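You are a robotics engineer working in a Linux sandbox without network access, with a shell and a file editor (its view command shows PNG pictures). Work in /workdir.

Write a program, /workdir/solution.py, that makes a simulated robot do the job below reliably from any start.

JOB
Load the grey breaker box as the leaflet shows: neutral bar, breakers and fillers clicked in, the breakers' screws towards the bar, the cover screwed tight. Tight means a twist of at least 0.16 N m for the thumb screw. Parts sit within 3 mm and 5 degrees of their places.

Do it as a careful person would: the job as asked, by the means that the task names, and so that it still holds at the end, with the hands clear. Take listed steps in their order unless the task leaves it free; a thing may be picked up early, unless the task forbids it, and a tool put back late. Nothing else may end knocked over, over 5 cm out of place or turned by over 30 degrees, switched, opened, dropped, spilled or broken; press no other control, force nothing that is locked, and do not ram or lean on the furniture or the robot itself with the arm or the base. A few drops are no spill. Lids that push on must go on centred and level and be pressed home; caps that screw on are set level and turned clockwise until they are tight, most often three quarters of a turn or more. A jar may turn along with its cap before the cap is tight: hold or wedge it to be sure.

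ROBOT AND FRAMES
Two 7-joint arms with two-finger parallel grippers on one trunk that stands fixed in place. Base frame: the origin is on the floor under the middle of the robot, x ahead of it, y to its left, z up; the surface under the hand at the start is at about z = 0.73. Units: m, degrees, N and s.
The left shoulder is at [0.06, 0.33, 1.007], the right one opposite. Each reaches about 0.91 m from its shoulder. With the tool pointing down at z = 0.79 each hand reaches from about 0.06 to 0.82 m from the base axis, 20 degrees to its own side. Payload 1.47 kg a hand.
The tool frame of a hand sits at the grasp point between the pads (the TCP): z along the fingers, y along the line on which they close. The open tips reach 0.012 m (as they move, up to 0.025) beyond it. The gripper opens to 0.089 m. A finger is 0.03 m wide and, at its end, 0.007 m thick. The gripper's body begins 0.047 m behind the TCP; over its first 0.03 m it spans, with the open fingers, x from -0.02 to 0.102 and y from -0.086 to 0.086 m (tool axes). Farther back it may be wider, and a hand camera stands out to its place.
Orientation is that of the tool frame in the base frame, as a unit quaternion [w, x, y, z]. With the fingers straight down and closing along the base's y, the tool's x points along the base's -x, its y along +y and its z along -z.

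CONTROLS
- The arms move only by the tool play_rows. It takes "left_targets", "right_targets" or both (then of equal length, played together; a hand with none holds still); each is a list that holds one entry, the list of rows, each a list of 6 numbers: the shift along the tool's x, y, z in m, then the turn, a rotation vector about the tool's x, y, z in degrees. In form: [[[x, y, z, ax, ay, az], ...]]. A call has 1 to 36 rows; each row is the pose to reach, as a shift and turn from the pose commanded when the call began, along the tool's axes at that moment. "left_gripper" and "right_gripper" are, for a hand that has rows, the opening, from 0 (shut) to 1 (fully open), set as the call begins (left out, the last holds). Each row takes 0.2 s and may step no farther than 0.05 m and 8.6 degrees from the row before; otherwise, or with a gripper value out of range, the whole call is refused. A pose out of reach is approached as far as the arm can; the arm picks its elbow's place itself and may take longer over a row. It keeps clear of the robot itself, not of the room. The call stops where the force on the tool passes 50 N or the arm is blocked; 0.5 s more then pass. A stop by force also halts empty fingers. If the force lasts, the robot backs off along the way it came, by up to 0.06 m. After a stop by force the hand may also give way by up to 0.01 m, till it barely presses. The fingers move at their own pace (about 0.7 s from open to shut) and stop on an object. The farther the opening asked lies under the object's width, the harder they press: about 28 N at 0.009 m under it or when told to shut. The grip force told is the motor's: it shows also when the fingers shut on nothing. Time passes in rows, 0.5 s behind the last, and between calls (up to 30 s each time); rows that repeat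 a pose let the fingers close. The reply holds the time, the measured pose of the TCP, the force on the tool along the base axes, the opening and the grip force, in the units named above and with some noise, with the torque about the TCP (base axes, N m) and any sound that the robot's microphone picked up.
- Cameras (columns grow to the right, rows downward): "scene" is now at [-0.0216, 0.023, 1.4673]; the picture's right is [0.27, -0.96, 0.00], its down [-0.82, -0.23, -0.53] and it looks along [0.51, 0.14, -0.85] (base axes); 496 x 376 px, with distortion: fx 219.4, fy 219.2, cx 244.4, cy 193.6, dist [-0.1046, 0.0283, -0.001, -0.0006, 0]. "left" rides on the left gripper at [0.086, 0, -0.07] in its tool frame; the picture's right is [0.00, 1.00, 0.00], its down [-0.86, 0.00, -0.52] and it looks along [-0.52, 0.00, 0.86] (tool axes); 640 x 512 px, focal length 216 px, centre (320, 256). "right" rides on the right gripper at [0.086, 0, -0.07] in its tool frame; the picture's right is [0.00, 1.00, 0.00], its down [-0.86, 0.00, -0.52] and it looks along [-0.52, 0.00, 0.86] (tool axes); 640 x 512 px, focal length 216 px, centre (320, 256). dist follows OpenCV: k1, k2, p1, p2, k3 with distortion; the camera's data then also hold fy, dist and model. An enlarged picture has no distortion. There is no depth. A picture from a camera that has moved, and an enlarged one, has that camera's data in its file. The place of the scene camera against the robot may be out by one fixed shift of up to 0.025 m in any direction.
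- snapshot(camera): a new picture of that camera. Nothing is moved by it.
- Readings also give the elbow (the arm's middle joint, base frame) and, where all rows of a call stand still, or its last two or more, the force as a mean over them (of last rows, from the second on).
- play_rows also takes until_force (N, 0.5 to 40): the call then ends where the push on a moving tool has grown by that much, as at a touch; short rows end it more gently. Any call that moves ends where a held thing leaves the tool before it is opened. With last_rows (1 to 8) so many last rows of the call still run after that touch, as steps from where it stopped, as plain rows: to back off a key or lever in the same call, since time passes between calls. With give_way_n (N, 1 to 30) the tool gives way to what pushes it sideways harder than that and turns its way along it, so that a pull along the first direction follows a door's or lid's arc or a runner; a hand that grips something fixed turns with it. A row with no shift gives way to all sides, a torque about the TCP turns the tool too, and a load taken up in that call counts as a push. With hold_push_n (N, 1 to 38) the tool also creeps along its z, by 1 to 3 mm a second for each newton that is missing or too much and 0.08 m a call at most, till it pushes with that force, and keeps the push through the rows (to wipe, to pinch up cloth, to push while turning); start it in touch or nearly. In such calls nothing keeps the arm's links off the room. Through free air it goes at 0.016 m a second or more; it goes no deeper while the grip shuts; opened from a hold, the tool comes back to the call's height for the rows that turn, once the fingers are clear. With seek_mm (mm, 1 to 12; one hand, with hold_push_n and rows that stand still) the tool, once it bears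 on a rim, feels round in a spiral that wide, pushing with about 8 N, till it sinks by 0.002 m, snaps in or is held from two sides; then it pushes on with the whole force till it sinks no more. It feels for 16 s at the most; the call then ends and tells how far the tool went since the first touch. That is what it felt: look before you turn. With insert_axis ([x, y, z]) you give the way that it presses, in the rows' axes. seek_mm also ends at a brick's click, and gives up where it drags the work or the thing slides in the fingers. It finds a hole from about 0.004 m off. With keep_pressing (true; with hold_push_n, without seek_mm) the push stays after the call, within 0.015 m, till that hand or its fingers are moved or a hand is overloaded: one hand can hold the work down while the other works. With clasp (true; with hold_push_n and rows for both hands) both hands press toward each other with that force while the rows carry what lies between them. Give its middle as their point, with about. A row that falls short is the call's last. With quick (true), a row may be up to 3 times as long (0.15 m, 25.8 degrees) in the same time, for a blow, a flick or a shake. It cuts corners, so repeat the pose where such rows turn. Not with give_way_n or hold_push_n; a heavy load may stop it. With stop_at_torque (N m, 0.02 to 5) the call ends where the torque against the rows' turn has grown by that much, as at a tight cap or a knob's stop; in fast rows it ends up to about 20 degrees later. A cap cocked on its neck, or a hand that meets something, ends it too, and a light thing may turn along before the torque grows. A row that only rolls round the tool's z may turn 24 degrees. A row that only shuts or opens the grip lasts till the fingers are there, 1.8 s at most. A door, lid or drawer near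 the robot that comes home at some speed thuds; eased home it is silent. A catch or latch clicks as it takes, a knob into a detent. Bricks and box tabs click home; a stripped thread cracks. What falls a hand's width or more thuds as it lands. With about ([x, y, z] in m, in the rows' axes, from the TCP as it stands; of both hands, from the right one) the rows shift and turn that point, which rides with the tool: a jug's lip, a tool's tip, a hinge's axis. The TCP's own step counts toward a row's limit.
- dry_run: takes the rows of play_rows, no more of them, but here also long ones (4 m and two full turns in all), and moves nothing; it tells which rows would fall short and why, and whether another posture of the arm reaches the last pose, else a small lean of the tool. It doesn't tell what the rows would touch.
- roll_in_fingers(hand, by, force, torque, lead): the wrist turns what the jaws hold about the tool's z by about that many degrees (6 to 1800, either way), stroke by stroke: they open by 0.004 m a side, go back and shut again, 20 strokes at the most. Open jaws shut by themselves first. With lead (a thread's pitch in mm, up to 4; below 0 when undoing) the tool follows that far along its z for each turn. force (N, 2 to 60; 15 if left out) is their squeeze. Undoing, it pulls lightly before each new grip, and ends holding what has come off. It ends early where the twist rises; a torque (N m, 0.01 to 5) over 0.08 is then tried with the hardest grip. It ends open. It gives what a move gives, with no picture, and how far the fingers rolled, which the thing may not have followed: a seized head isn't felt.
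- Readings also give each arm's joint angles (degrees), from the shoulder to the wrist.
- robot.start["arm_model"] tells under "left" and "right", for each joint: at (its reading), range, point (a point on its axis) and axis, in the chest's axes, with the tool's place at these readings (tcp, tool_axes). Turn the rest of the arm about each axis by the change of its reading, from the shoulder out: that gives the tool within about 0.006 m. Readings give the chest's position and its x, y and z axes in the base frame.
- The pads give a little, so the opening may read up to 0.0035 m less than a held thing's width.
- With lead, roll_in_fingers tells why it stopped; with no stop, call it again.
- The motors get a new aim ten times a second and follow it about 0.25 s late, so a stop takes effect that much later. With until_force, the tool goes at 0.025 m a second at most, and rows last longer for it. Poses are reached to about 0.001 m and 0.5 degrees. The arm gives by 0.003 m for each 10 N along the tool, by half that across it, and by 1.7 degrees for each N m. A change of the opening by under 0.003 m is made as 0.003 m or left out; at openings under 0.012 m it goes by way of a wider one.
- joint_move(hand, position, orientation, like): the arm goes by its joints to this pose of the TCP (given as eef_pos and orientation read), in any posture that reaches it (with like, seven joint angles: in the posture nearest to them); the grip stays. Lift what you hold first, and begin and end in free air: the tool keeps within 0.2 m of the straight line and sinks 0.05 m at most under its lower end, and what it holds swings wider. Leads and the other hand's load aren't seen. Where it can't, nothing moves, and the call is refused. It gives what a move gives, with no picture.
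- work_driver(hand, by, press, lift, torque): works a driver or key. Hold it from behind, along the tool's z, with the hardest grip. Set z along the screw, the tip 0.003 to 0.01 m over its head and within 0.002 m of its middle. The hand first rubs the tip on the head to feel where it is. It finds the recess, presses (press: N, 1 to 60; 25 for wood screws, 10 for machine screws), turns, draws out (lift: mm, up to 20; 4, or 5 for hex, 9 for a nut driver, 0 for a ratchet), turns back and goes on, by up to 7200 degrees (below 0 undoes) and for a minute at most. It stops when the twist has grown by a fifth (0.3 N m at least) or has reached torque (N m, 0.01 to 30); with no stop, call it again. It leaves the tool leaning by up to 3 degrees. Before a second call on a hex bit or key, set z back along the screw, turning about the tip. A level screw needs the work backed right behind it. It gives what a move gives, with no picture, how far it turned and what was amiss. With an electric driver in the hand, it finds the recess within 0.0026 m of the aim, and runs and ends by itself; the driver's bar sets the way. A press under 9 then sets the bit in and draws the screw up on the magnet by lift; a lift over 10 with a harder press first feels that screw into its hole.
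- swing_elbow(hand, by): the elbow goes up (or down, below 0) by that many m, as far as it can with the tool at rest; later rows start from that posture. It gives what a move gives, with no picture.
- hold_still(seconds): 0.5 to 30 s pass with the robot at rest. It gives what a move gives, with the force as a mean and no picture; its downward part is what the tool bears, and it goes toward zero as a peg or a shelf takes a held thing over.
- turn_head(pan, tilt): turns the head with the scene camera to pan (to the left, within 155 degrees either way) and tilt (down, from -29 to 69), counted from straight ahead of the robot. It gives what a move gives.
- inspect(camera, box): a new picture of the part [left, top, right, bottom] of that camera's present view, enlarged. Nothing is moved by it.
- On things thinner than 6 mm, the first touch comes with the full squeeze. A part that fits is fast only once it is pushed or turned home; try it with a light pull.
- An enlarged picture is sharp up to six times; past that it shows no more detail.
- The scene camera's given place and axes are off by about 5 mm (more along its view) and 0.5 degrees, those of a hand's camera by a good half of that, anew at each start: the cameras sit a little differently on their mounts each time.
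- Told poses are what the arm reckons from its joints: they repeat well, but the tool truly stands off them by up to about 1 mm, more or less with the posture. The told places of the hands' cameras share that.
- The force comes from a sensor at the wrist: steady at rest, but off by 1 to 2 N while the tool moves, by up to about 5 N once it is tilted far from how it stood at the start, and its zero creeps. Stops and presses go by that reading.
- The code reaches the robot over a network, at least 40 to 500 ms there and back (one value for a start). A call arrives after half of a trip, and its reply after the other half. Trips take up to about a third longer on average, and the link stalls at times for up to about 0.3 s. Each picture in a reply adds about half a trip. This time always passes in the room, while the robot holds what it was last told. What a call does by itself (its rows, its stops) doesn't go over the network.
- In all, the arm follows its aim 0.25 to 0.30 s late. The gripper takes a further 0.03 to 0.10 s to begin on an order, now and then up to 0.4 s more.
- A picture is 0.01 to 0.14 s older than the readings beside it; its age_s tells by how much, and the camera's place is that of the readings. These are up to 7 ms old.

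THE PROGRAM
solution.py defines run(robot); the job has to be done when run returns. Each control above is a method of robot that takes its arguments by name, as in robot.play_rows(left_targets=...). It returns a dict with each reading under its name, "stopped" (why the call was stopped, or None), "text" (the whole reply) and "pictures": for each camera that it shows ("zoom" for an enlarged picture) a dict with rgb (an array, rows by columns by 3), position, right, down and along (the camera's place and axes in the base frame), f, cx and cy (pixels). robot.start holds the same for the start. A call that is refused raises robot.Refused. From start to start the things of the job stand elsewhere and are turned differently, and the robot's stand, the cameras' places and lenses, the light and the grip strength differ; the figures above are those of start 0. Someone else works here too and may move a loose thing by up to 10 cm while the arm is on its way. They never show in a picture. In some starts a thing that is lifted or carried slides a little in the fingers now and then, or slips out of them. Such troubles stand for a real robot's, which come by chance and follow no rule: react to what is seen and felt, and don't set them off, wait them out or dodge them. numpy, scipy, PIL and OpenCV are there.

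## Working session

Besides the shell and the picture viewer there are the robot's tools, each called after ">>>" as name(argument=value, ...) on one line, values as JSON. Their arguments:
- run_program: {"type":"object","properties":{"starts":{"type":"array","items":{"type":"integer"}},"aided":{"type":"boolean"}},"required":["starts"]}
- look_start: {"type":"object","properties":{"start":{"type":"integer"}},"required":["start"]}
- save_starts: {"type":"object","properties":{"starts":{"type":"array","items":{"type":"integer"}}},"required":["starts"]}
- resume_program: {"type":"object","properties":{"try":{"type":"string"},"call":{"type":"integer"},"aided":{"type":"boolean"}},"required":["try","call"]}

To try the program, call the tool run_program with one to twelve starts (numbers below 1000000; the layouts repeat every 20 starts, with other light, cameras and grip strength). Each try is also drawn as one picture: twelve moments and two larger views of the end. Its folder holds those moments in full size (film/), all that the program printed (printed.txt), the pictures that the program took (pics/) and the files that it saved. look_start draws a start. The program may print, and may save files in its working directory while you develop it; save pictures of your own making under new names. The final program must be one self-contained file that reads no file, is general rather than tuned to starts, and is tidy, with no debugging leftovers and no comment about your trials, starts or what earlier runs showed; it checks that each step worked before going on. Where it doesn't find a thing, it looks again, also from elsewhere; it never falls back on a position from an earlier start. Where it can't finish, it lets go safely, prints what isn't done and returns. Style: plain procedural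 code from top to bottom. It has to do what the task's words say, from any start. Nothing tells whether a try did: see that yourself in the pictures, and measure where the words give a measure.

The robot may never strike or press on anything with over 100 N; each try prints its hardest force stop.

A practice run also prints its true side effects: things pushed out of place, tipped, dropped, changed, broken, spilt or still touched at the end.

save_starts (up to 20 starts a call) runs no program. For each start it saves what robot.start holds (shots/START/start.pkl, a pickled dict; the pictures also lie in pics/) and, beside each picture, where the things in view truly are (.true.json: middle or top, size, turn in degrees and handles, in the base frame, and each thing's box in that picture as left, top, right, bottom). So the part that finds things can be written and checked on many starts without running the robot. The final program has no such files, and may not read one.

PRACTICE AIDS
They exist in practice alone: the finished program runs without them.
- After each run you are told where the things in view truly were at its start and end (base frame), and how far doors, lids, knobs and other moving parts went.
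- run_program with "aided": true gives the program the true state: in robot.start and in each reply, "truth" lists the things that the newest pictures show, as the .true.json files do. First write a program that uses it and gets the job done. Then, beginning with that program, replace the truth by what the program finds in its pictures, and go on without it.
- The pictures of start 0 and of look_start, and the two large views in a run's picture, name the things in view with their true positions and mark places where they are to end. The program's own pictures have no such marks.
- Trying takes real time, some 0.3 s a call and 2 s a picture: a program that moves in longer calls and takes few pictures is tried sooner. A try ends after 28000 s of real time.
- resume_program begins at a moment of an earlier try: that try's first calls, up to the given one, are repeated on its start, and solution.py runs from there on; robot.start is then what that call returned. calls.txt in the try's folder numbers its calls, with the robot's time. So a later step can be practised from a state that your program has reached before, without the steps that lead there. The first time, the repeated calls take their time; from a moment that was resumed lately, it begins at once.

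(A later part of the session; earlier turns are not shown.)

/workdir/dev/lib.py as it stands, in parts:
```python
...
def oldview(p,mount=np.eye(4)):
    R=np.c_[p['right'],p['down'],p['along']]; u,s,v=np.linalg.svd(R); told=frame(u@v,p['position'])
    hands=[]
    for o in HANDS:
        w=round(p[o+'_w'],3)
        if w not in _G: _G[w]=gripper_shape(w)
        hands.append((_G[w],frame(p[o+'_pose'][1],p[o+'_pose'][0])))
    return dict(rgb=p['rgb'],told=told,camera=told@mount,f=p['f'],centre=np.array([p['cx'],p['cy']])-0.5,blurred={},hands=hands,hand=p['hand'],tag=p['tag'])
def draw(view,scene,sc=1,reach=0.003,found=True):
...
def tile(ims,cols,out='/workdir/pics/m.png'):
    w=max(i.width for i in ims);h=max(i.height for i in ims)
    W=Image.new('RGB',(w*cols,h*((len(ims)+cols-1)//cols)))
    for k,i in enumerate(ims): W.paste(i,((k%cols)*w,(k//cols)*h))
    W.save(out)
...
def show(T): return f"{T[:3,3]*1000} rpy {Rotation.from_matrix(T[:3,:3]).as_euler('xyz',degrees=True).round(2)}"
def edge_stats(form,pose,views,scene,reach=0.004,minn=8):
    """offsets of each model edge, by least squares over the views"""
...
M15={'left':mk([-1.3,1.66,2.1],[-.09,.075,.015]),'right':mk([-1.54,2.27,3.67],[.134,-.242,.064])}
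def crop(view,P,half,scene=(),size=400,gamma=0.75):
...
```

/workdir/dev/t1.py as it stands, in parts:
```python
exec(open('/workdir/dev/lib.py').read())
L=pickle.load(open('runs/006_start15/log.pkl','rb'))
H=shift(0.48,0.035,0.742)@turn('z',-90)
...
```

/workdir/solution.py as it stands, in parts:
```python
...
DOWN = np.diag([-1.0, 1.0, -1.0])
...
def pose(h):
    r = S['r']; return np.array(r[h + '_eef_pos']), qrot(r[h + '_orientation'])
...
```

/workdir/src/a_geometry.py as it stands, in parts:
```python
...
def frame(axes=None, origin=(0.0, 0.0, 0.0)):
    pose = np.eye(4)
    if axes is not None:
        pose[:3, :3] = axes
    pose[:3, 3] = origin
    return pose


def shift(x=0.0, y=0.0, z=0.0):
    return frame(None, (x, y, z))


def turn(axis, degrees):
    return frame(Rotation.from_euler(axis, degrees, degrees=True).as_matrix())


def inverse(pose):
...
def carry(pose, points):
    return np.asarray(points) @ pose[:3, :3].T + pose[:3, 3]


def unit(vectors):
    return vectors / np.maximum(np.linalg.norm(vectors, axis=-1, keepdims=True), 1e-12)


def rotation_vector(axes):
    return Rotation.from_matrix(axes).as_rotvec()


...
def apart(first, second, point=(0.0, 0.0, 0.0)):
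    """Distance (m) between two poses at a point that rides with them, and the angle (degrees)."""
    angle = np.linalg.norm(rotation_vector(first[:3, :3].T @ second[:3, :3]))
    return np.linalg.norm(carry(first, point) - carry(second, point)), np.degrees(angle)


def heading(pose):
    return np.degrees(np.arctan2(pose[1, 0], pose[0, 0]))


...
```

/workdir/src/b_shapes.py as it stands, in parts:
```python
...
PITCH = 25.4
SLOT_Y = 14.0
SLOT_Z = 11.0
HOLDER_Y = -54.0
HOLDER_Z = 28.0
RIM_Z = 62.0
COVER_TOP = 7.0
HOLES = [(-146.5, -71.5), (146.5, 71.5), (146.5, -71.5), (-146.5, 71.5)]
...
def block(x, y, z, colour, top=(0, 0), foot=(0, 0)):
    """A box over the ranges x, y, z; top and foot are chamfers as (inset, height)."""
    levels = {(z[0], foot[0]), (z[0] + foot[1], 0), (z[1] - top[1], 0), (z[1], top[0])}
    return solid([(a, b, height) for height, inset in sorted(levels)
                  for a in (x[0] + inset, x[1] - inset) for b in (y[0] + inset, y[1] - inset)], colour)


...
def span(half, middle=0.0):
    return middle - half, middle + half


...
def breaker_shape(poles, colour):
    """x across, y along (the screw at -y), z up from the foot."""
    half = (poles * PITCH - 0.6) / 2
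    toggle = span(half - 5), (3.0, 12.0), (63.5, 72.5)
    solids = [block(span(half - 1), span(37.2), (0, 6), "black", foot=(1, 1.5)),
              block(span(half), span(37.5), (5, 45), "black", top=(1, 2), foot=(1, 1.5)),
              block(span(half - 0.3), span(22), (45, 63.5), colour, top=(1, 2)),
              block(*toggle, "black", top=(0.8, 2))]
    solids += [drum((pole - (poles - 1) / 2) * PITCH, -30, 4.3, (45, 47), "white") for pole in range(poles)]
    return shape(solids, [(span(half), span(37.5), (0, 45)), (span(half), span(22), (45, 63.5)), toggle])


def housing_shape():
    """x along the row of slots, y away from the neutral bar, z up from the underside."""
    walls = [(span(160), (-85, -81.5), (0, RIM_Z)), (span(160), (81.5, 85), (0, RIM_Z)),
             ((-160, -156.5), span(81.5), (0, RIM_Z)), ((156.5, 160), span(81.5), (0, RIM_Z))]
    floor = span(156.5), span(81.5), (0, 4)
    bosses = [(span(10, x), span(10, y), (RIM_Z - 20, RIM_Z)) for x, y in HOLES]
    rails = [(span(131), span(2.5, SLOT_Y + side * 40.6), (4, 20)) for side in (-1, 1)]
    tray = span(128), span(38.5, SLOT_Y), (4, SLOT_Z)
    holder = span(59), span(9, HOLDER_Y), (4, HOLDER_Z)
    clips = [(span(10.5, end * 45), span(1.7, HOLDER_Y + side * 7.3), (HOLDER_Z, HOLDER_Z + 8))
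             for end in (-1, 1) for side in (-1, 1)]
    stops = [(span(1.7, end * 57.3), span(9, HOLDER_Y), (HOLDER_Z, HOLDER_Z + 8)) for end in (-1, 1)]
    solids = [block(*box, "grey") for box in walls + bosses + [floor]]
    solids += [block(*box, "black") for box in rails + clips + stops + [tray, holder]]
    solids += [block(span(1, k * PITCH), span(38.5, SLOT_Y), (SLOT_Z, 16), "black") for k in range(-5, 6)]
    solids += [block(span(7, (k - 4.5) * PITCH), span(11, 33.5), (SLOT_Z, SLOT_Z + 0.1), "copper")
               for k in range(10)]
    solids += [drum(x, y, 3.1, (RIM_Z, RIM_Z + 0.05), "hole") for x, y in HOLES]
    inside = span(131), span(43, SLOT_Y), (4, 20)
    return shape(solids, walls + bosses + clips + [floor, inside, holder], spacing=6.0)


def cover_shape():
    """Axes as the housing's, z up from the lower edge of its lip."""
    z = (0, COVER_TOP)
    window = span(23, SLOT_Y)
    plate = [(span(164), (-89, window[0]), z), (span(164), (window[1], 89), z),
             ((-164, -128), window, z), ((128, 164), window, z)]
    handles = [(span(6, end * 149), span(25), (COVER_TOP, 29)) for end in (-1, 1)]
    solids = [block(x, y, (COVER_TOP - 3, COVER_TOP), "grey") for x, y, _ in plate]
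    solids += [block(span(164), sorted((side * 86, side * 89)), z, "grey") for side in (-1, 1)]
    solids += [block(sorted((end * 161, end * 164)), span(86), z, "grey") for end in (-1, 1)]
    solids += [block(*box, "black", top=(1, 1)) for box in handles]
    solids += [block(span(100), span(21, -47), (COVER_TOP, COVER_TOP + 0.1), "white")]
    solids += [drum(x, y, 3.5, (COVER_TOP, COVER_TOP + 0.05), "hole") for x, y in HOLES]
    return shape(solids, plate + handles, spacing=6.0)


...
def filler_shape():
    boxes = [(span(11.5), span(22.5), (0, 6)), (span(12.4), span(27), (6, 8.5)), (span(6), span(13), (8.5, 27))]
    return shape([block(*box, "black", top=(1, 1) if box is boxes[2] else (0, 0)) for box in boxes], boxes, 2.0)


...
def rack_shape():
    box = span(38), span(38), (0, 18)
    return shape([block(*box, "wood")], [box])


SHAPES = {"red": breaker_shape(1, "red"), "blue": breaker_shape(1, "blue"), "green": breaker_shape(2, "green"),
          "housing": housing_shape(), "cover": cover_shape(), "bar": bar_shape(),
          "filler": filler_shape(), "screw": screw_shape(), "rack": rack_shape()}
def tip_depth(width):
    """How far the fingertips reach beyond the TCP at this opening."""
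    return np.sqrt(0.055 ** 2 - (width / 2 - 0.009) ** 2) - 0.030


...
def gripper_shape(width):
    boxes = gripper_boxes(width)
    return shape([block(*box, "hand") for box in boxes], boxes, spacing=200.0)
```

View /workdir/pics/m.png

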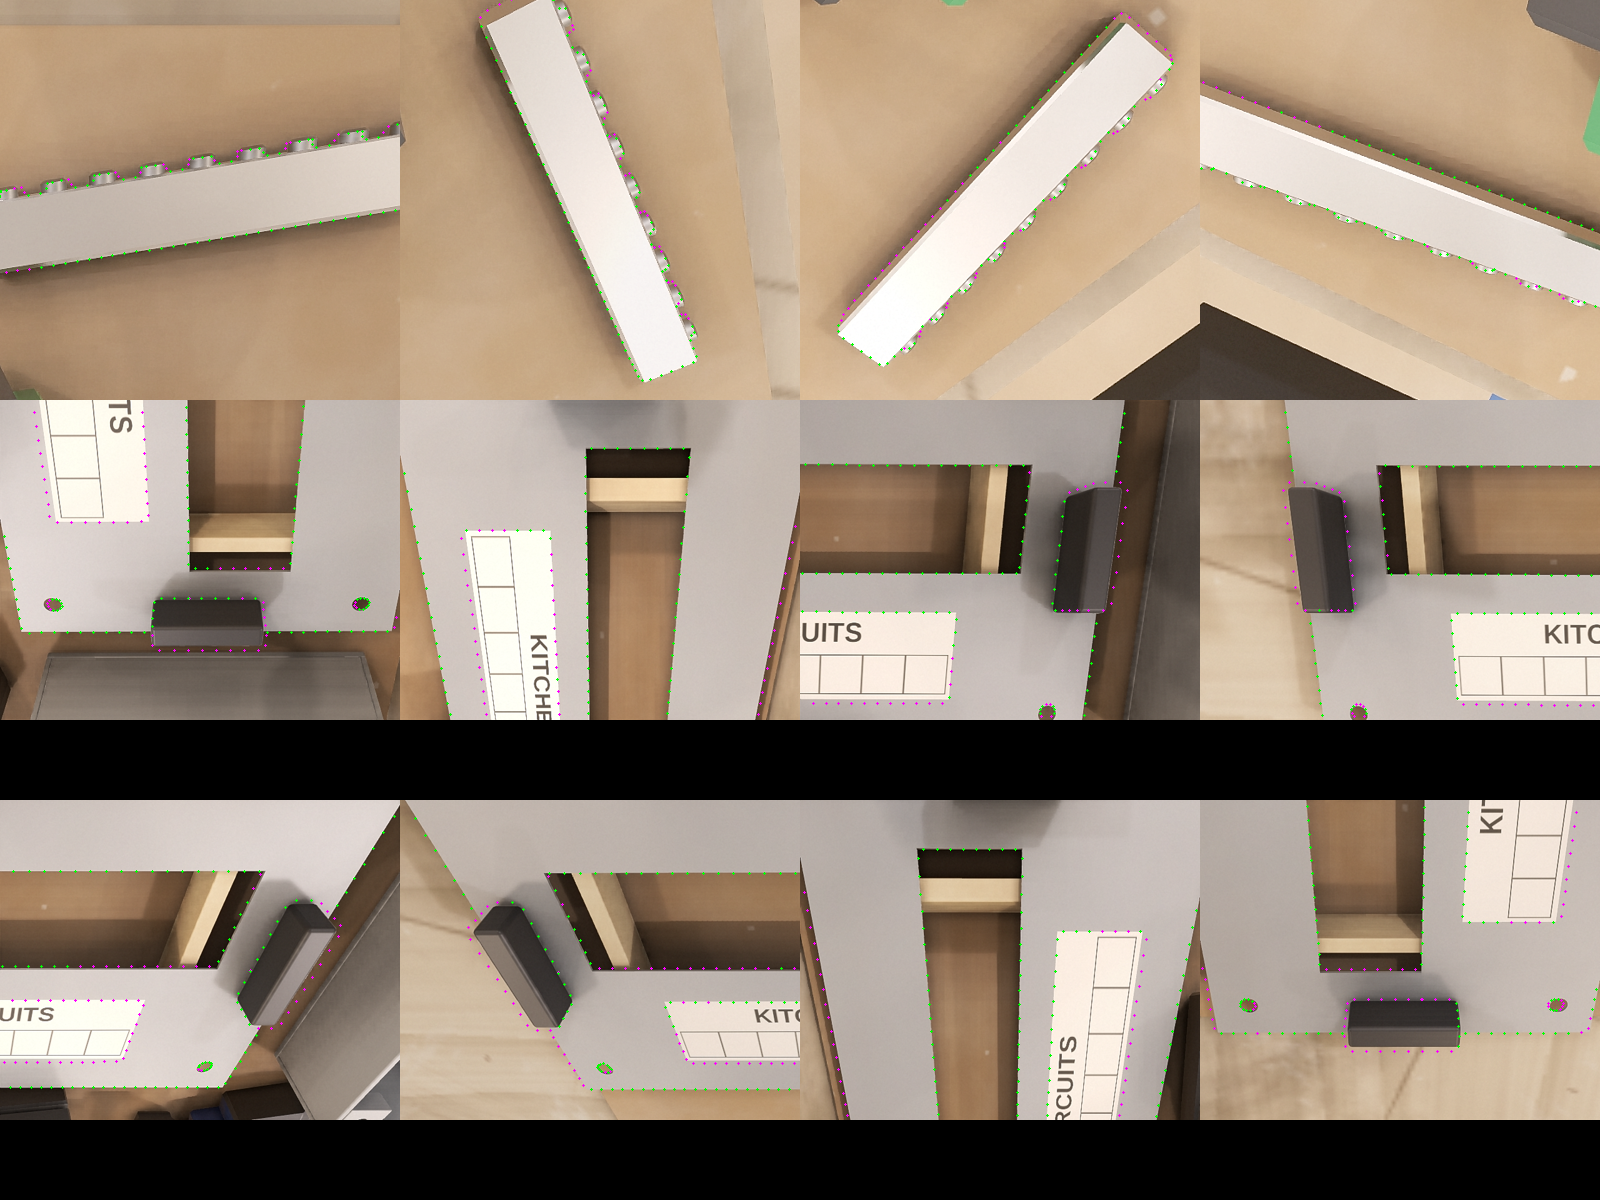

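```bash
cd /workdir && python - <<'E'
import re
s=open('src/b_shapes.py').read()
s=s.replace('SLOT_Y = 14.0','SLOT_Y = 15.0').replace('HOLDER_Y = -54.0','HOLDER_Y = -52.0').replace('COVER_TOP = 7.0','COVER_TOP = 9.0')
s=s.replace('''    toggle = span(half - 5), (3.0, 12.0), (63.5, 72.5)
    solids = [block(span(half - 1), span(37.2), (0, 6), "black", foot=(1, 1.5)),
              block(span(half), span(37.5), (5, 45), "black", top=(1, 2), foot=(1, 1.5)),
              block(span(half - 0.3), span(22), (45, 63.5), colour, top=(1, 2)),
              block(*toggle, "black", top=(0.8, 2))]''','''    toggle = span(half - 5), (3.2, 11.8), (63.2, 72.5)
    solids = [block(span(half), span(37.5), (0, 45), "black", top=(1, 2), foot=(2, 6)),
              block(span(half), span(22), (45, 63.2), colour, top=(1, 2)),
              block(*toggle, "black", top=(0.8, 2))]''')
s=s.replace('(45, 63.5)), toggle]','(45, 63.2)), toggle]')
s=s.replace('(span(6, end * 149), span(25), (COVER_TOP, 29))','(span(5, end * 149), span(25), (COVER_TOP, 29))')
s=s.replace('block(span(100), span(21, -47)','block(span(100), span(20, -45)')
s=s.replace('(COVER_TOP - 3, COVER_TOP), "grey")','(COVER_TOP - 2, COVER_TOP), "grey")')
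s=s.replace('[(span(11.5), span(22.5), (0, 6)), (span(12.4), span(27), (6, 8.5)), (span(6), span(13), (8.5, 27))]','[(span(11.5), span(22.5), (0, 8)), (span(12.3), span(27), (8, 11)), (span(7), span(13), (11, 27))]')
s=s.replace('''    rails = [(span(131), span(2.5, SLOT_Y + side * 40.6), (4, 20)) for side in (-1, 1)]''','''    rails = [(span(132), span(2.8, SLOT_Y + side * 40.6), (4, 20)) for side in (-1, 1)]''')
s=s.replace('''    solids += [block(*box, "black") for box in rails + clips + stops + [tray, holder]]''','''    solids += [block(*box, "black") for box in clips + stops + [tray, holder]]
    solids += [block(*box, "black", top=(2, 4)) for box in rails]''')
open('src/b_shapes.py','w').write(s)
E
cat > dev/t2.py <<'E'
exec(open('/workdir/dev/lib.py').read())
L=pickle.load(open('runs/007_start15/log.pkl','rb'))
V=lambda *t:[oldview(p,M15[p['hand']]) for p in L if p['tag'] in t]
vs=V('cov'); P,q=fit(SHAPES['cover'],shift(.48,.395,.756)@turn('z',-90),vs,[],RESTING); print(show(P),q); edge_stats(SHAPES['cover'],P,vs,[],minn=20)
vs=V('fil'); P,q=fit(SHAPES['filler'],shift(.368,-.217,.742),vs,[],RESTING); print(show(P),q); edge_stats(SHAPES['filler'],P,vs,[],minn=10)
vs=V('up'); P,q=fit(SHAPES['red'],shift(.305,.25,.742)@turn('z',-90),vs,[],RESTING); print(show(P),q)
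ims=[]
vs=V('scr'); P=shift(.485,-.22,.742)
ims+=[crop(v,P[:3,3],.07) for v in vs[:4]]
L=pickle.load(open('runs/006_start15/log.pkl','rb'))
vs=[v for v in V('hz')]; P,q=fit(SHAPES['housing'],shift(.48,.035,.742)@turn('z',-90),vs,[],RESTING); print(show(P),q,len(vs)); edge_stats(SHAPES['housing'],P,vs,[],minn=20)
ims+=[draw(v,[(SHAPES['housing'],P)],0.625) for v in vs[:24:3]]
tile(ims,4)
E
python dev/t2.py
```

```text
[480.1141 394.8031 755.7541] rpy [  0.06   0.06 -89.98] 0.7601143026947031
   ['*', -25.0, 9.0] 93 y=-25.02(0.0) z=9.08(0.2)
   ['*', -25.0, 9.1] 23 y=-25.08(1.1) z=9.06(1.8)
   ['*', -8.0, 7.0] 131 y=-7.77(0.0) z=8.52(0.1)
   ['*', -8.0, 9.0] 66 y=-7.97(0.1) z=8.81(0.1)
   ['*', -89.0, 9.0] 89 y=-88.75(0.1) z=8.96(0.1)
   ['*', 38.0, 7.0] 162 y=37.82(0.0) z=8.08(0.1)
   ['*', 38.0, 9.0] 34 y=37.99(1.0) z=9.01(1.9)
   ['*', 89.0, 9.0] 86 y=89.04(0.1) z=8.50(0.1)
   [-128.0, '*', 7.0] 48 x=-127.60(0.2) z=8.13(0.3)
   [-144.0, '*', 9.0] 40 x=-143.43(0.4) z=9.78(0.6)
   [-154.0, '*', 28.0] 40 x=-154.28(0.4) z=28.31(0.5)
   [-164.0, '*', 9.0] 73 x=-163.62(0.3) z=9.18(0.4)
   [128.0, '*', 7.0] 48 x=127.62(0.2) z=8.24(0.3)
   [144.0, '*', 9.0] 40 x=143.42(0.4) z=9.89(0.6)
   [164.0, '*', 9.0] 77 x=163.69(0.3) z=9.18(0.4)
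[ 368.2657 -217.2896  742.002 ] rpy [ 0.   -0.02 -0.19] 0.7172223899259493
   ['*', -27.0, 11.0] 94 y=-26.71(0.1) z=12.16(0.3)
   ['*', -27.0, 8.0] 24 y=-26.85(0.1) z=9.76(1.1)
   ['*', 27.0, 11.0] 84 y=26.89(0.1) z=11.49(0.3)
   ['*', 27.0, 8.0] 34 y=26.95(0.1) z=10.61(0.7)
   [-11.5, '*', 0.0] 88 x=-12.72(0.1) z=5.74(0.3)
   [-12.3, '*', 11.0] 90 x=-12.30(0.1) z=10.80(0.3)
   [-12.3, '*', 8.0] 45 x=-12.16(0.1) z=8.62(0.4)
   [-7.0, '*', 26.0] 39 x=-7.24(0.2) z=25.00(0.5)
   [11.5, '*', 0.0] 68 x=10.13(0.1) z=-0.58(0.3)
   [12.3, '*', 11.0] 75 x=11.92(0.1) z=11.44(0.3)
   [12.3, '*', 8.0] 43 x=12.12(0.1) z=8.24(0.4)
   [7.0, '*', 26.0] 52 x=6.92(0.2) z=25.65(0.5)
[305.0073 249.5341 741.9612] rpy [ -0.01   0.   -89.9 ] 0.7432878293721574
[480.2384  34.7427 741.8464] rpy [  0.3    0.19 -89.97] 0.5471633335946364 18
   ['*', -26.4, 20.0] 31 y=-25.73(1.0) z=19.62(1.8)
   ['*', -28.4, 16.0] 214 y=-25.55(0.1) z=19.18(0.3)
   ['*', -28.4, 4.0] 202 y=-28.11(0.0) z=3.77(0.2)
   ['*', -43.0, 36.0] 21 y=-45.70(0.2) z=36.43(0.6)
   ['*', -43.0, 4.0] 21 y=-43.59(0.3) z=3.92(0.6)
   ['*', -61.0, 36.0] 35 y=-59.28(0.1) z=35.38(0.3)
   ['*', -85.0, 0.0] 48 y=-85.39(0.2) z=-0.04(2.1)
   ['*', -85.0, 62.0] 96 y=-85.23(0.1) z=61.41(0.1)
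   ['*', 22.5, 11.0] 142 y=22.28(0.0) z=12.08(0.1)
   ['*', 22.5, 11.1] 63 y=22.64(0.1) z=11.94(0.3)
   ['*', 44.5, 11.0] 42 y=44.79(0.1) z=11.55(0.5)
   ['*', 44.5, 11.1] 166 y=44.64(0.0) z=11.72(0.1)
   ['*', 56.4, 20.0] 94 y=56.05(0.5) z=19.65(0.6)
   ['*', 58.4, 16.0] 224 y=64.57(0.1) z=1.09(0.3)
   ['*', 58.4, 4.0] 46 y=54.97(0.4) z=4.73(2.1)
   ['*', 85.0, 0.0] 51 y=84.60(0.2) z=0.04(2.1)
   ['*', 85.0, 62.0] 84 y=85.00(0.1) z=60.38(0.1)
   [-107.3, '*', 11.0] 36 x=-106.78(0.3) z=12.13(0.5)
   [-121.3, '*', 11.1] 36 x=-120.91(0.3) z=12.17(0.6)
   [-128.0, '*', 16.0] 110 x=-130.28(0.3) z=13.19(0.4)
   [-19.7, '*', 11.1] 60 x=-19.63(0.1) z=12.03(0.4)
   [-31.1, '*', 11.0] 48 x=-30.81(0.1) z=12.00(0.4)
   [-45.1, '*', 11.1] 40 x=-45.00(0.1) z=12.02(0.5)
   [-5.7, '*', 11.0] 69 x=-5.45(0.1) z=11.86(0.3)
   [-56.5, '*', 11.0] 36 x=-56.16(0.2) z=12.00(0.5)
   [-59.0, '*', 36.0] 27 x=-56.75(0.2) z=36.23(0.6)
   [-59.0, -43.0, '*'] 29 x=-60.52(0.2) y=-43.70(0.2)
   [-70.5, '*', 11.1] 36 x=-70.35(0.2) z=11.99(0.5)
   [-81.9, '*', 11.0] 36 x=-81.49(0.2) z=12.04(0.5)
   [-95.9, '*', 11.1] 36 x=-95.64(0.3) z=12.10(0.5)
   [107.3, '*', 11.0] 33 x=107.26(0.1) z=12.17(0.4)
   [121.3, '*', 11.1] 33 x=121.48(0.2) z=12.13(0.4)
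   [128.0, '*', 16.0] 86 x=126.63(0.1) z=17.70(0.3)
   [160.0, '*', 62.0] 64 x=159.95(0.4) z=61.58(0.5)
   [19.7, '*', 11.0] 20 x=19.84(0.3) z=11.14(1.7)
   [19.7, '*', 11.1] 40 x=20.04(0.2) z=10.50(2.1)
   [31.1, '*', 11.0] 32 x=31.26(0.3) z=10.47(2.1)
   [45.1, '*', 11.1] 20 x=45.53(0.4) z=10.82(2.0)
   [5.7, '*', 11.0] 40 x=5.75(0.1) z=10.62(2.1)
   [5.7, '*', 11.1] 20 x=5.59(0.4) z=11.35(1.6)
   [56.5, '*', 11.0] 20 x=56.76(0.5) z=10.69(2.0)
   [70.5, '*', 11.1] 36 x=70.69(0.1) z=11.96(0.4)
   [81.9, '*', 11.0] 34 x=81.88(0.1) z=12.01(0.4)
   [95.9, '*', 11.1] 34 x=96.08(0.1) z=12.08(0.4)
```

View /workdir/pics/m.png

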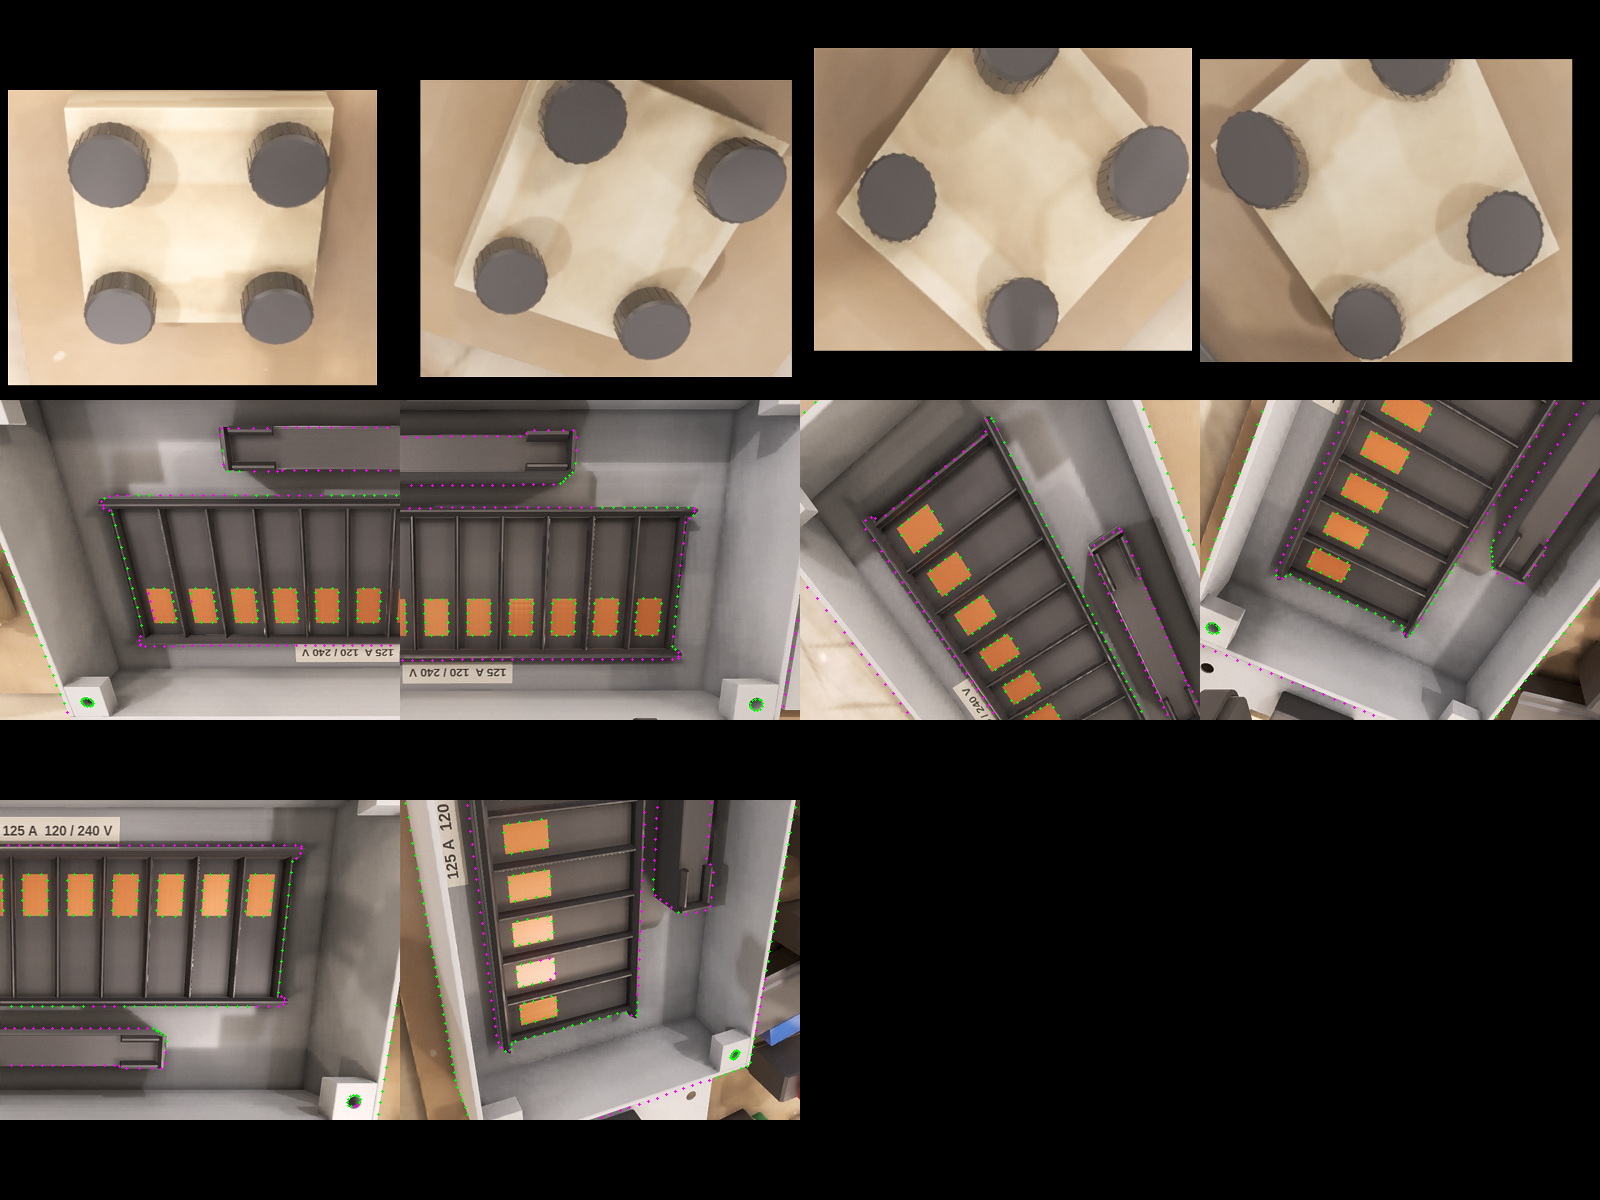

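```bash
cd /workdir && python - <<'E'
s=open('src/b_shapes.py').read()
s=s.replace('HOLDER_Y = -52.0','HOLDER_Y = -52.5')
s=s.replace('''    solids = [block(*box, "grey") for box in walls + bosses + [floor]]
    solids += [block(*box, "black") for box in clips + stops + [tray, holder]]
    solids += [block(*box, "black", top=(2, 4)) for box in rails]
    solids += [block(span(1, k * PITCH), span(38.5, SLOT_Y), (SLOT_Z, 16), "black") for k in range(-5, 6)]
    solids += [block(span(7, (k - 4.5) * PITCH), span(11, 33.5), (SLOT_Z, SLOT_Z + 0.1), "copper")''','''    solids = [block(*box, "grey") for box in walls + bosses]
    solids += [block(*box, "grey") for box in [floor, tray, holder]]
    solids += [block(*box, "grey", top=(2, 4)) for box in rails]
    solids += [block(span(1, k * PITCH), span(38.5, SLOT_Y), (SLOT_Z, 16), "grey") for k in range(-5, 6)]
    solids += [block(span(7, (k - 4.5) * PITCH), span(11, 33.6), (11.6, 11.7), "copper")''')
s=s.replace('(COVER_TOP - 2, COVER_TOP), "grey")','(COVER_TOP - 0.7, COVER_TOP), "grey")')
s=s.replace('(span(11.5), span(22.5), (0, 8)), (span(12.3), span(27), (8, 11))','(span(10.5), span(22.5), (0, 8.5)), (span(12.2), span(26.9), (8.5, 11))')
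s=s.replace('box = span(38), span(38), (0, 18)','box = span(40), span(40), (0, 19)')
open('src/b_shapes.py','w').write(s)
E
cat > dev/build.py <<'E'
import sys,glob
parts=sorted(glob.glob('/workdir/src/[a-y]_*.py'))+(sys.argv[1:] or ['/workdir/src/z_run.py'])
open('/workdir/solution.py','w').write(''.join(open(p).read() for p in parts))
import py_compile; py_compile.compile('/workdir/solution.py',cfile='/tmp/s.pyc',doraise=True)
print(sum(1 for _ in open('/workdir/solution.py')),'lines')
E
cat > src/d_clearance.py <<'E'


# ---------------------------------------------------------------- keeping clear

def boxes_of(scene):
    """The plain boxes of (shape, pose) pairs: their middles, axes and half sizes."""
    return (np.vstack([carry(pose, form["box middles"]) for form, pose in scene]),
            np.vstack([np.tile(pose[:3, :3], (len(form["box middles"]), 1, 1)) for form, pose in scene]),
            np.vstack([form["box halves"] for form, _ in scene]))


def clearance(form, poses, scene, limit=0.012):
    """For each pose of the shape, its least gap to the scene (below 0: they overlap), up to limit."""
    poses = np.reshape(poses, (-1, 4, 4))
    result = np.full(len(poses), limit)
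    if not scene or not len(poses):
        return result
    middles, axes, halves = boxes_of(scene)
    for own_middle, own_half in zip(form["box middles"], form["box halves"]):
        offsets = middles[None] - (poses[:, :3, :3] @ own_middle + poses[:, :3, 3])[:, None]
        theirs = np.einsum("pbi,bij->pbj", offsets, axes)
        near = (np.abs(theirs) - halves).max(2) < np.linalg.norm(own_half) + limit
        which, box = np.nonzero(near & (result > -0.003)[:, None])
        own = np.einsum("ni,nij->nj", offsets[which, box], poses[which, :3, :3])
        cosines = np.swapaxes(poses[which, :3, :3], 1, 2) @ axes[box]
        sizes, other = np.abs(cosines), halves[box]
        gaps = np.maximum((np.abs(own) - own_half - np.einsum("nij,nj->ni", sizes, other)).max(1),
                          (np.abs(theirs[which, box]) - other - own_half @ sizes).max(1))
        for i, j in np.ndindex(3, 3):
            i1, i2, j1, j2 = (i + 1) % 3, (i + 2) % 3, (j + 1) % 3, (j + 2) % 3
            gap = (np.abs(own[:, i2] * cosines[:, i1, j] - own[:, i1] * cosines[:, i2, j])
                   - own_half[i1] * sizes[:, i2, j] - own_half[i2] * sizes[:, i1, j]
                   - other[:, j1] * sizes[:, i, j2] - other[:, j2] * sizes[:, i, j1])
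            sine = np.sqrt(np.maximum(1 - cosines[:, i, j] ** 2, 1e-9))
            gaps = np.where(sine > 0.05, np.maximum(gaps, gap / sine), gaps)
        np.minimum.at(result, which, gaps)
    return result
E
cat > src/e_motion.py <<'E'


# ---------------------------------------------------------------- moving the arms

SHOULDERS = {"left": np.array([0.06, 0.33, 1.007]), "right": np.array([0.06, -0.33, 1.007])}
FULL_WIDTH = 0.0888


def act(world, control, **arguments):
    reply = getattr(world["robot"], control)(**arguments)
    world["readings"].update(reply)
    return reply


def reading(world, hand, name):
    return np.array(world["readings"][f"{hand}_{name}"])


def tool(world, hand):
    axes = Rotation.from_quat(reading(world, hand, "orientation"), scalar_first=True).as_matrix()
    return frame(axes, reading(world, hand, "eef_pos"))


def wrist_state(hand, poses):
    """About how far the arm is stretched (m) and how its last joint stands (degrees) at these poses."""
    axis = poses[..., :3, 2]
    out = poses[..., :3, 3] - 0.247 * axis - SHOULDERS[hand]
    across = unit(out - (out * axis).sum(-1, keepdims=True) * axis)
    roll = np.arctan2((across * poses[..., :3, 1]).sum(-1), (across * poses[..., :3, 0]).sum(-1))
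    return np.linalg.norm(out - 0.076 * across, axis=-1), np.degrees(roll)


def leaning(direction):
    """The least turn that takes the downward direction to this one."""
    axis = np.cross((0.0, 0.0, -1.0), direction)
    return Rotation.from_rotvec(unit(axis) * np.arctan2(np.linalg.norm(axis), -direction[2])).as_matrix()


def way(hand, start, goal, step=0.045, angle=7.5):
    """Poses along the straight line; the tool rolls the way round that its last joint allows."""
    swings = [leaning(pose[:3, 2]) for pose in (start, goal)]
    rolls = [heading(swing.T @ pose[:3, :3] @ DOWN[:3, :3]) for swing, pose in zip(swings, (start, goal))]
    roll = (rolls[1] - rolls[0] + 180) % 360 - 180
    if abs(roll) > 25:
        roll += 360 * round((wrist_state(hand, goal)[1] - wrist_state(hand, start)[1] - roll) / 360)
    swing = rotation_vector(swings[0].T @ swings[1])
    count = int(np.ceil(max(np.linalg.norm(goal[:3, 3] - start[:3, 3]) / step,
                            np.hypot(1.3 * np.degrees(np.linalg.norm(swing)), roll) / angle, 1)))
    return [frame(swings[0] @ Rotation.from_rotvec(share * swing).as_matrix(),
                  start[:3, 3] + share * (goal[:3, 3] - start[:3, 3])) @ turn("z", rolls[0] + share * roll) @ DOWN
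            for share in np.arange(1, count + 1) / count]


def rows_for(start, poses):
    steps = inverse(start) @ np.array(poses)
    return [np.hstack([steps[:, :3, 3], np.degrees(rotation_vector(steps[:, :3, :3]))]).round(5).tolist()]


def follow(world, ways, **options):
    """Plays the poses given for one hand or both. Gives the last reply."""
    length = max(len(poses) for poses in ways.values()) + 1
    ways = {hand: poses + poses[-1:] * (length - len(poses)) for hand, poses in ways.items()}
    for part in np.array_split(np.arange(length), (length + 21) // 22):
        rows = {f"{hand}_targets": rows_for(tool(world, hand), poses[part[0]:part[-1] + 1])
                for hand, poses in ways.items()}
        reply = act(world, "play_rows", **rows, **options)
        if reply["stopped"]:
            break
    return reply


def move(world, hand, *goals, step=0.045, **options):
    poses = [tool(world, hand)]
    for goal in goals:
        poses += way(hand, poses[-1], goal, step)
    return follow(world, {hand: poses[1:]}, **options)


def set_fingers(world, hand, width):
    opening = float(np.clip(width / FULL_WIDTH, 0, 1))
    return act(world, "play_rows", **{f"{hand}_targets": [[[0.0] * 6] * 3], f"{hand}_gripper": opening})
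E
cat > dev/xlib.py <<'E'


import pickle, time
LOG = []
def mk(t, r): return frame(Rotation.from_rotvec(np.radians(r)).as_matrix(), np.array(t) / 1000)
def pic(world, hand, tag='', box=None):
    r = world['robot'].inspect(camera=hand, box=box) if box else world['robot'].snapshot(camera=hand)
    p = dict(r['pictures']['zoom' if box else hand]); p.update(hand=hand, tag=tag)
    for o in HANDS:
        T = tool(world, o); p[o + '_pose'] = (T[:3, 3], T[:3, :3]); p[o + '_w'] = float(reading(world, o, 'grip_width'))
    LOG.append(p); return p
def dump(): pickle.dump(LOG, open('log.pkl', 'wb'))
def say(world, hand, tag, r=None, goal=None):
    R = world['readings']
    extra = [l for l in R['text'].split('\n') if not any(k in l for k in ('eef_pos', 'orientation', 'contact_force', 'wrist_torque', 'grip_width', 'grasp_force', 'joint angles', 'elbow:', 'chest', 'clock', 'head pan', 'joints allow', 'mean force', 'truth'))]
    err = '' if goal is None else 'err %s %.1f' % (np.round((tool(world, hand)[:3, 3] - goal[:3, 3]) * 1000, 1).tolist(), apart(tool(world, hand), goal)[1])
    print(tag, hand[0], R[hand + '_eef_pos'], 'F', R[hand + '_contact_force'], 'w', R[hand + '_grip_width'], R[hand + '_grasp_force'], err, '|', ' '.join(extra)[:260])
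def grasp_pose(approach, closing, tip, width):
    z = unit(np.array(approach, float)); y = np.array(closing, float)
    return frame(np.c_[np.cross(y, z), y, z], np.array(tip) * MM - z * tip_depth(width * MM))
def meeting(GL, GR, point):
    zl, zr = GL[:3, 2], GR[:3, 2]
    up = -unit(zl + zr); y = unit(zr - zl); A = np.c_[np.cross(y, up), y, up]
    return frame(A.T, np.array(point) - A.T @ (GL[:3, 3] + GR[:3, 3]) / 2)
E
cat > dev/x1.py <<'E'


def insert(world, hand, goal, tag):
    move(world, hand, shift(z=0.09) @ goal); say(world, hand, tag + ' above', goal=shift(z=0.09) @ goal); pic(world, hand, tag)
    move(world, hand, shift(z=0.016) @ goal); pic(world, hand, tag)
    move(world, hand, shift(z=-0.012) @ goal, step=0.002, until_force=4); say(world, hand, tag + ' touch', goal=goal)
    for k in range(12):
        act(world, 'play_rows', **{hand + '_targets': [[[0, 0, 0.0015, 0, 0, 0]] * 2]}); say(world, hand, tag + ' push', goal=goal)
        if reading(world, hand, 'contact_force')[2] > 36: break
    pic(world, hand, tag)
    act(world, 'play_rows', **{hand + '_targets': [[[0, 0, -0.009, 0, 0, 0]] * 2]}); say(world, hand, tag + ' back', goal=goal)
    act(world, 'play_rows', **{hand + '_targets': [[[0, 0, -0.003, 0, 0, 0]] * 2]}); say(world, hand, tag + ' back', goal=goal)
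    set_fingers(world, hand, reading(world, hand, 'grip_width') + 0.012)
    move(world, hand, shift(z=0.1) @ goal); pic(world, hand, tag)
def pick(world, hand, T, w, tag, extra=0.014):
    move(world, hand, shift(z=0.2) @ T @ shift(z=-0.03), T @ shift(z=-0.06), **{hand + '_gripper': min(1, (w + extra) / FULL_WIDTH)})
    move(world, hand, T, step=0.02); say(world, hand, tag + ' at', goal=T)
    set_fingers(world, hand, 0); say(world, hand, tag + ' shut', goal=T); pic(world, hand, tag)
    move(world, hand, shift(z=0.14) @ T); say(world, hand, tag + ' up')
def hand_over(world, GL, GR, w, tag):
    O = meeting(GL, GR, (0.38, 0.05, 0.92))
    move(world, 'right', O @ GR @ shift(z=-0.08), right_gripper=(w + 0.02) / FULL_WIDTH); say(world, 'right', tag + ' pre', goal=O @ GR @ shift(z=-0.08))
    move(world, 'left', O @ GL); say(world, 'left', tag + ' meet', goal=O @ GL)
    for h in HANDS: print(h, reading(world, h, 'joint angles').tolist(), wrist_state(h, tool(world, h)))
    pic(world, 'left', tag); pic(world, 'right', tag)
    move(world, 'right', O @ GR, step=0.015); say(world, 'right', tag + ' in', goal=O @ GR)
    pic(world, 'left', tag); pic(world, 'right', tag)
    set_fingers(world, 'right', 0); say(world, 'right', tag + ' shut', goal=O @ GR); say(world, 'left', tag + ' shut')
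    set_fingers(world, 'left', reading(world, 'left', 'grip_width') + 0.014); say(world, 'right', tag + ' own')
    move(world, 'left', O @ GL @ shift(z=-0.08), shift(0.35, 0.4, 1.0) @ turn('z', 180) @ DOWN); pic(world, 'right', tag)
def run(robot):
    world = {'robot': robot, 'readings': dict(robot.start)}
    H = shift(0.4802, 0.0347, 0.742) @ turn('z', -90)
    bar = shift(0.2689, 0.4031, 0.747) @ turn('z', -81.77) @ turn('x', 90)
    try:
        GL = grasp_pose((0, -1, 0), (0, 0, 1), (-42, -3.5, 8), 16)
        GR = grasp_pose((0, 0, -1), (0, -1, 0), (0, 0, 5), 10)
        for G in (GL, GL @ turn('z', 180)):
            print([clearance(gripper_shape(0.036), [G2], [(gripper_shape(0.03), G)], 0.05) for G2 in (GR, GR @ turn('z', 180))])
        r = robot.dry_run(left_targets=rows_for(tool(world, 'left'), [bar @ GL, shift(x=0.6) @ bar @ GL])); print({k: v for k, v in r.items()})
        GL = grasp_pose((0.5, -0.866, 0), (0, 0, -1), (-36, 3.5, 8), 16)
        print([clearance(gripper_shape(0.036), [G2], [(gripper_shape(0.03), GL)], 0.05) for G2 in (GR, GR @ turn('z', 180))], (bar @ GL)[:3, 0])
        GR = max((GR, GR @ turn('z', 180)), key=lambda G: clearance(gripper_shape(0.036), [G], [(gripper_shape(0.03), GL)], 0.05)[0])
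        pick(world, 'left', bar @ GL, 0.016, 'bar')
        hand_over(world, GL, GR, 0.010, 'bar')
        insert(world, 'right', H @ shift(0, HOLDER_Y * MM, HOLDER_Z * MM) @ GR, 'bar')
        G = grasp_pose((0, 0, -1), (0, 1, 0), (4, 0, 48.5), 44)
        pick(world, 'right', shift(0.305, 0.0695, 0.742) @ turn('z', -90) @ G, 0.044, 'red')
        insert(world, 'right', H @ shift(-2.5 * PITCH * MM, SLOT_Y * MM, SLOT_Z * MM) @ G, 'red')
    finally:
        dump()
E
python dev/build.py dev/xlib.py dev/x1.py
```

```text
613 lines
```

>>> run_program(starts=[15])

```text
start 15: the program ran to its end; ended at 120 s after 73 calls; force stops 0; side effects: none; picture: runs/009_start15/film.png
truly, at the start (base frame, m): breaker housing middle [0.48, 0.035, 0.773], turned -90.0 degrees; breaker cover middle [0.48, 0.395, 0.77], turned -90.0 degrees; neutral bar middle [0.261, 0.402, 0.747], turned -82.0 degrees; double breaker middle [0.337, 0.349, 0.767], turned 8.0 degrees; twenty amp breaker middle [0.305, 0.07, 0.778], turned -90.0 degrees; fifteen amp breaker middle [0.327, 0.193, 0.754], turned -73.0 degrees; twenty amp breaker middle [0.3, 0.008, 0.754], turned 92.0 degrees; twenty amp breaker middle [0.305, 0.25, 0.778], turned -90.0 degrees; fifteen amp breaker middle [0.244, -0.178, 0.754], turned 75.0 degrees; fifteen amp breaker middle [0.305, 0.13, 0.778], turned -90.0 degrees; filler plate middle [0.368, -0.217, 0.755], turned 0.0 degrees; filler plate middle [0.297, -0.214, 0.755], turned 6.0 degrees; thumb screw middle [0.459, -0.194, 0.761], turned -90.0 degrees; thumb screw middle [0.511, -0.194, 0.761], turned -90.0 degrees; thumb screw middle [0.459, -0.246, 0.761], turned -90.0 degrees; thumb screw middle [0.511, -0.246, 0.761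], turned -90.0 degrees
truly, at the end (base frame, m): breaker housing middle [0.48, 0.035, 0.773], turned -90.0 degrees; breaker cover middle [0.48, 0.395, 0.77], turned -90.0 degrees; neutral bar middle [0.428, 0.036, 0.78], turned -90.0 degrees; double breaker middle [0.337, 0.349, 0.767], turned 8.0 degrees; twenty amp breaker middle [0.496, 0.099, 0.791], turned -90.0 degrees; fifteen amp breaker middle [0.327, 0.193, 0.754], turned -72.0 degrees; twenty amp breaker middle [0.3, 0.008, 0.754], turned 91.0 degrees; twenty amp breaker middle [0.305, 0.25, 0.778], turned -90.0 degrees; fifteen amp breaker middle [0.244, -0.178, 0.754], turned 74.0 degrees; fifteen amp breaker middle [0.305, 0.13, 0.778], turned -90.0 degrees; filler plate middle [0.368, -0.217, 0.755], turned 0.0 degrees; filler plate middle [0.297, -0.214, 0.755], turned 6.0 degrees; thumb screw middle [0.459, -0.194, 0.761], turned -90.0 degrees; thumb screw middle [0.511, -0.194, 0.761], turned -90.0 degrees; thumb screw middle [0.459, -0.246, 0.761], turned -90.0 degrees; thumb screw middle [0.511, -0.246, 0.761], turned -90.0 degrees
 err [0.6, 0.9, 2.8] 0.1 | 
bar push r [0.4283, 0.0357, 0.8026] F [-7.6, -8.7, 28.2] w 0.0099 28.2 err [0.6, 1.0, 2.7] 0.2 | 
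bar push r [0.4283, 0.0357, 0.8024] F [-8.2, -9.6, 30.1] w 0.0099 28.1 err [0.6, 1.0, 2.5] 0.3 | 
bar push r [0.4284, 0.0363, 0.8006] F [-8.0, -7.9, 30.1] w 0.0099 27.9 err [0.7, 1.6, 0.7] 0.5 | 
bar back r [0.4284, 0.0363, 0.8006] F [-0.5, -1.7, 11.5] w 0.0099 28.0 err [0.7, 1.6, 0.7] 0.5 | 
bar back r [0.4283, 0.0363, 0.8006] F [1.5, 0.7, 5.3] w 0.0099 28.6 err [0.6, 1.6, 0.7] 0.4 | 
red at r [0.3047, 0.0658, 0.8133] F [-0.1, 0.4, -0.4] w 0.058 0.0 err [-0.3, 0.3, -0.6] 0.1 | 
red shut r [0.3049, 0.0657, 0.8134] F [0.5, 0.3, -0.6] w 0.044 27.3 err [-0.1, 0.2, -0.5] 0.2 | 
red up r [0.3046, 0.066, 0.9546] F [0.3, 0.2, -1.3] w 0.044 27.2  | 
red above r [0.4952, 0.0938, 0.9141] F [0.4, -0.2, -1.7] w 0.044 27.9 err [0.0, -0.4, -0.8] 0.3 | 
red touch r [0.4953, 0.0945, 0.8266] F [0.3, -0.5, -0.3] w 0.044 27.7 err [0.1, 0.3, 1.7] 0.3 | stopped in row 10 (right hand): the force on the tool changed by as much as was asked; the commanded pose now lies on the row's line, as far along as the tool got
red push r [0.4953, 0.0945, 0.8266] F [0.0, -0.5, 2.1] w 0.044 27.6 err [0.1, 0.3, 1.7] 0.3 | 
red push r [0.4954, 0.0945, 0.8266] F [-0.8, -1.5, 5.2] w 0.044 27.6 err [0.2, 0.3, 1.7] 0.2 | 
red push r [0.4957, 0.0945, 0.8265] F [-1.3, -1.8, 7.2] w 0.044 27.5 err [0.5, 0.3, 1.6] 0.2 | 
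red push r [0.4961, 0.0945, 0.8265] F [-2.3, -2.8, 8.9] w 0.044 27.8 err [0.9, 0.3, 1.6] 0.2 | 
red push r [0.496, 0.0945, 0.8265] F [-1.9, -3.1, 11.3] w 0.044 28.0 err [0.8, 0.3, 1.6] 0.3 | 
red push r [0.496, 0.0945, 0.8265] F [-2.3, -3.7, 12.8] w 0.044 27.8 err [0.8, 0.3, 1.6] 0.3 | 
red push r [0.4961, 0.0946, 0.8264] F [-3.6, -4.6, 16.1] w 0.044 28.4 err [0.9, 0.4, 1.5] 0.2 | 
red push r [0.4962, 0.0946, 0.8264] F [-4.4, -5.4, 18.1] w 0.044 27.6 err [1.0, 0.4, 1.5] 0.2 | 
red push r [0.4963, 0.0949, 0.8263] F [-5.6, -6.2, 20.9] w 0.044 28.0 err [1.1, 0.7, 1.4] 0.2 | 
red push r [0.4963, 0.0954, 0.8262] F [-5.9, -6.6, 22.3] w 0.044 28.0 err [1.1, 1.2, 1.3] 0.4 | 
red push r [0.4959, 0.0945, 0.8244] F [-9.3, -8.1, 21.9] w 0.044 28.1 err [0.7, 0.3, -0.5] 1.1 | heard: snap
red push r [0.4959, 0.0946, 0.8244] F [-9.8, -10.2, 26.0] w 0.044 27.8 err [0.7, 0.4, -0.5] 0.9 | 
red back r [0.4959, 0.0946, 0.8245] F [-3.3, -4.3, 11.0] w 0.044 28.1 err [0.7, 0.4, -0.4] 0.8 | 
red back r [0.4959, 0.0947, 0.8245] F [-1.0, -2.3, 6.1] w 0.044 27.9 err [0.7, 0.5, -0.4] 0.8 |
```

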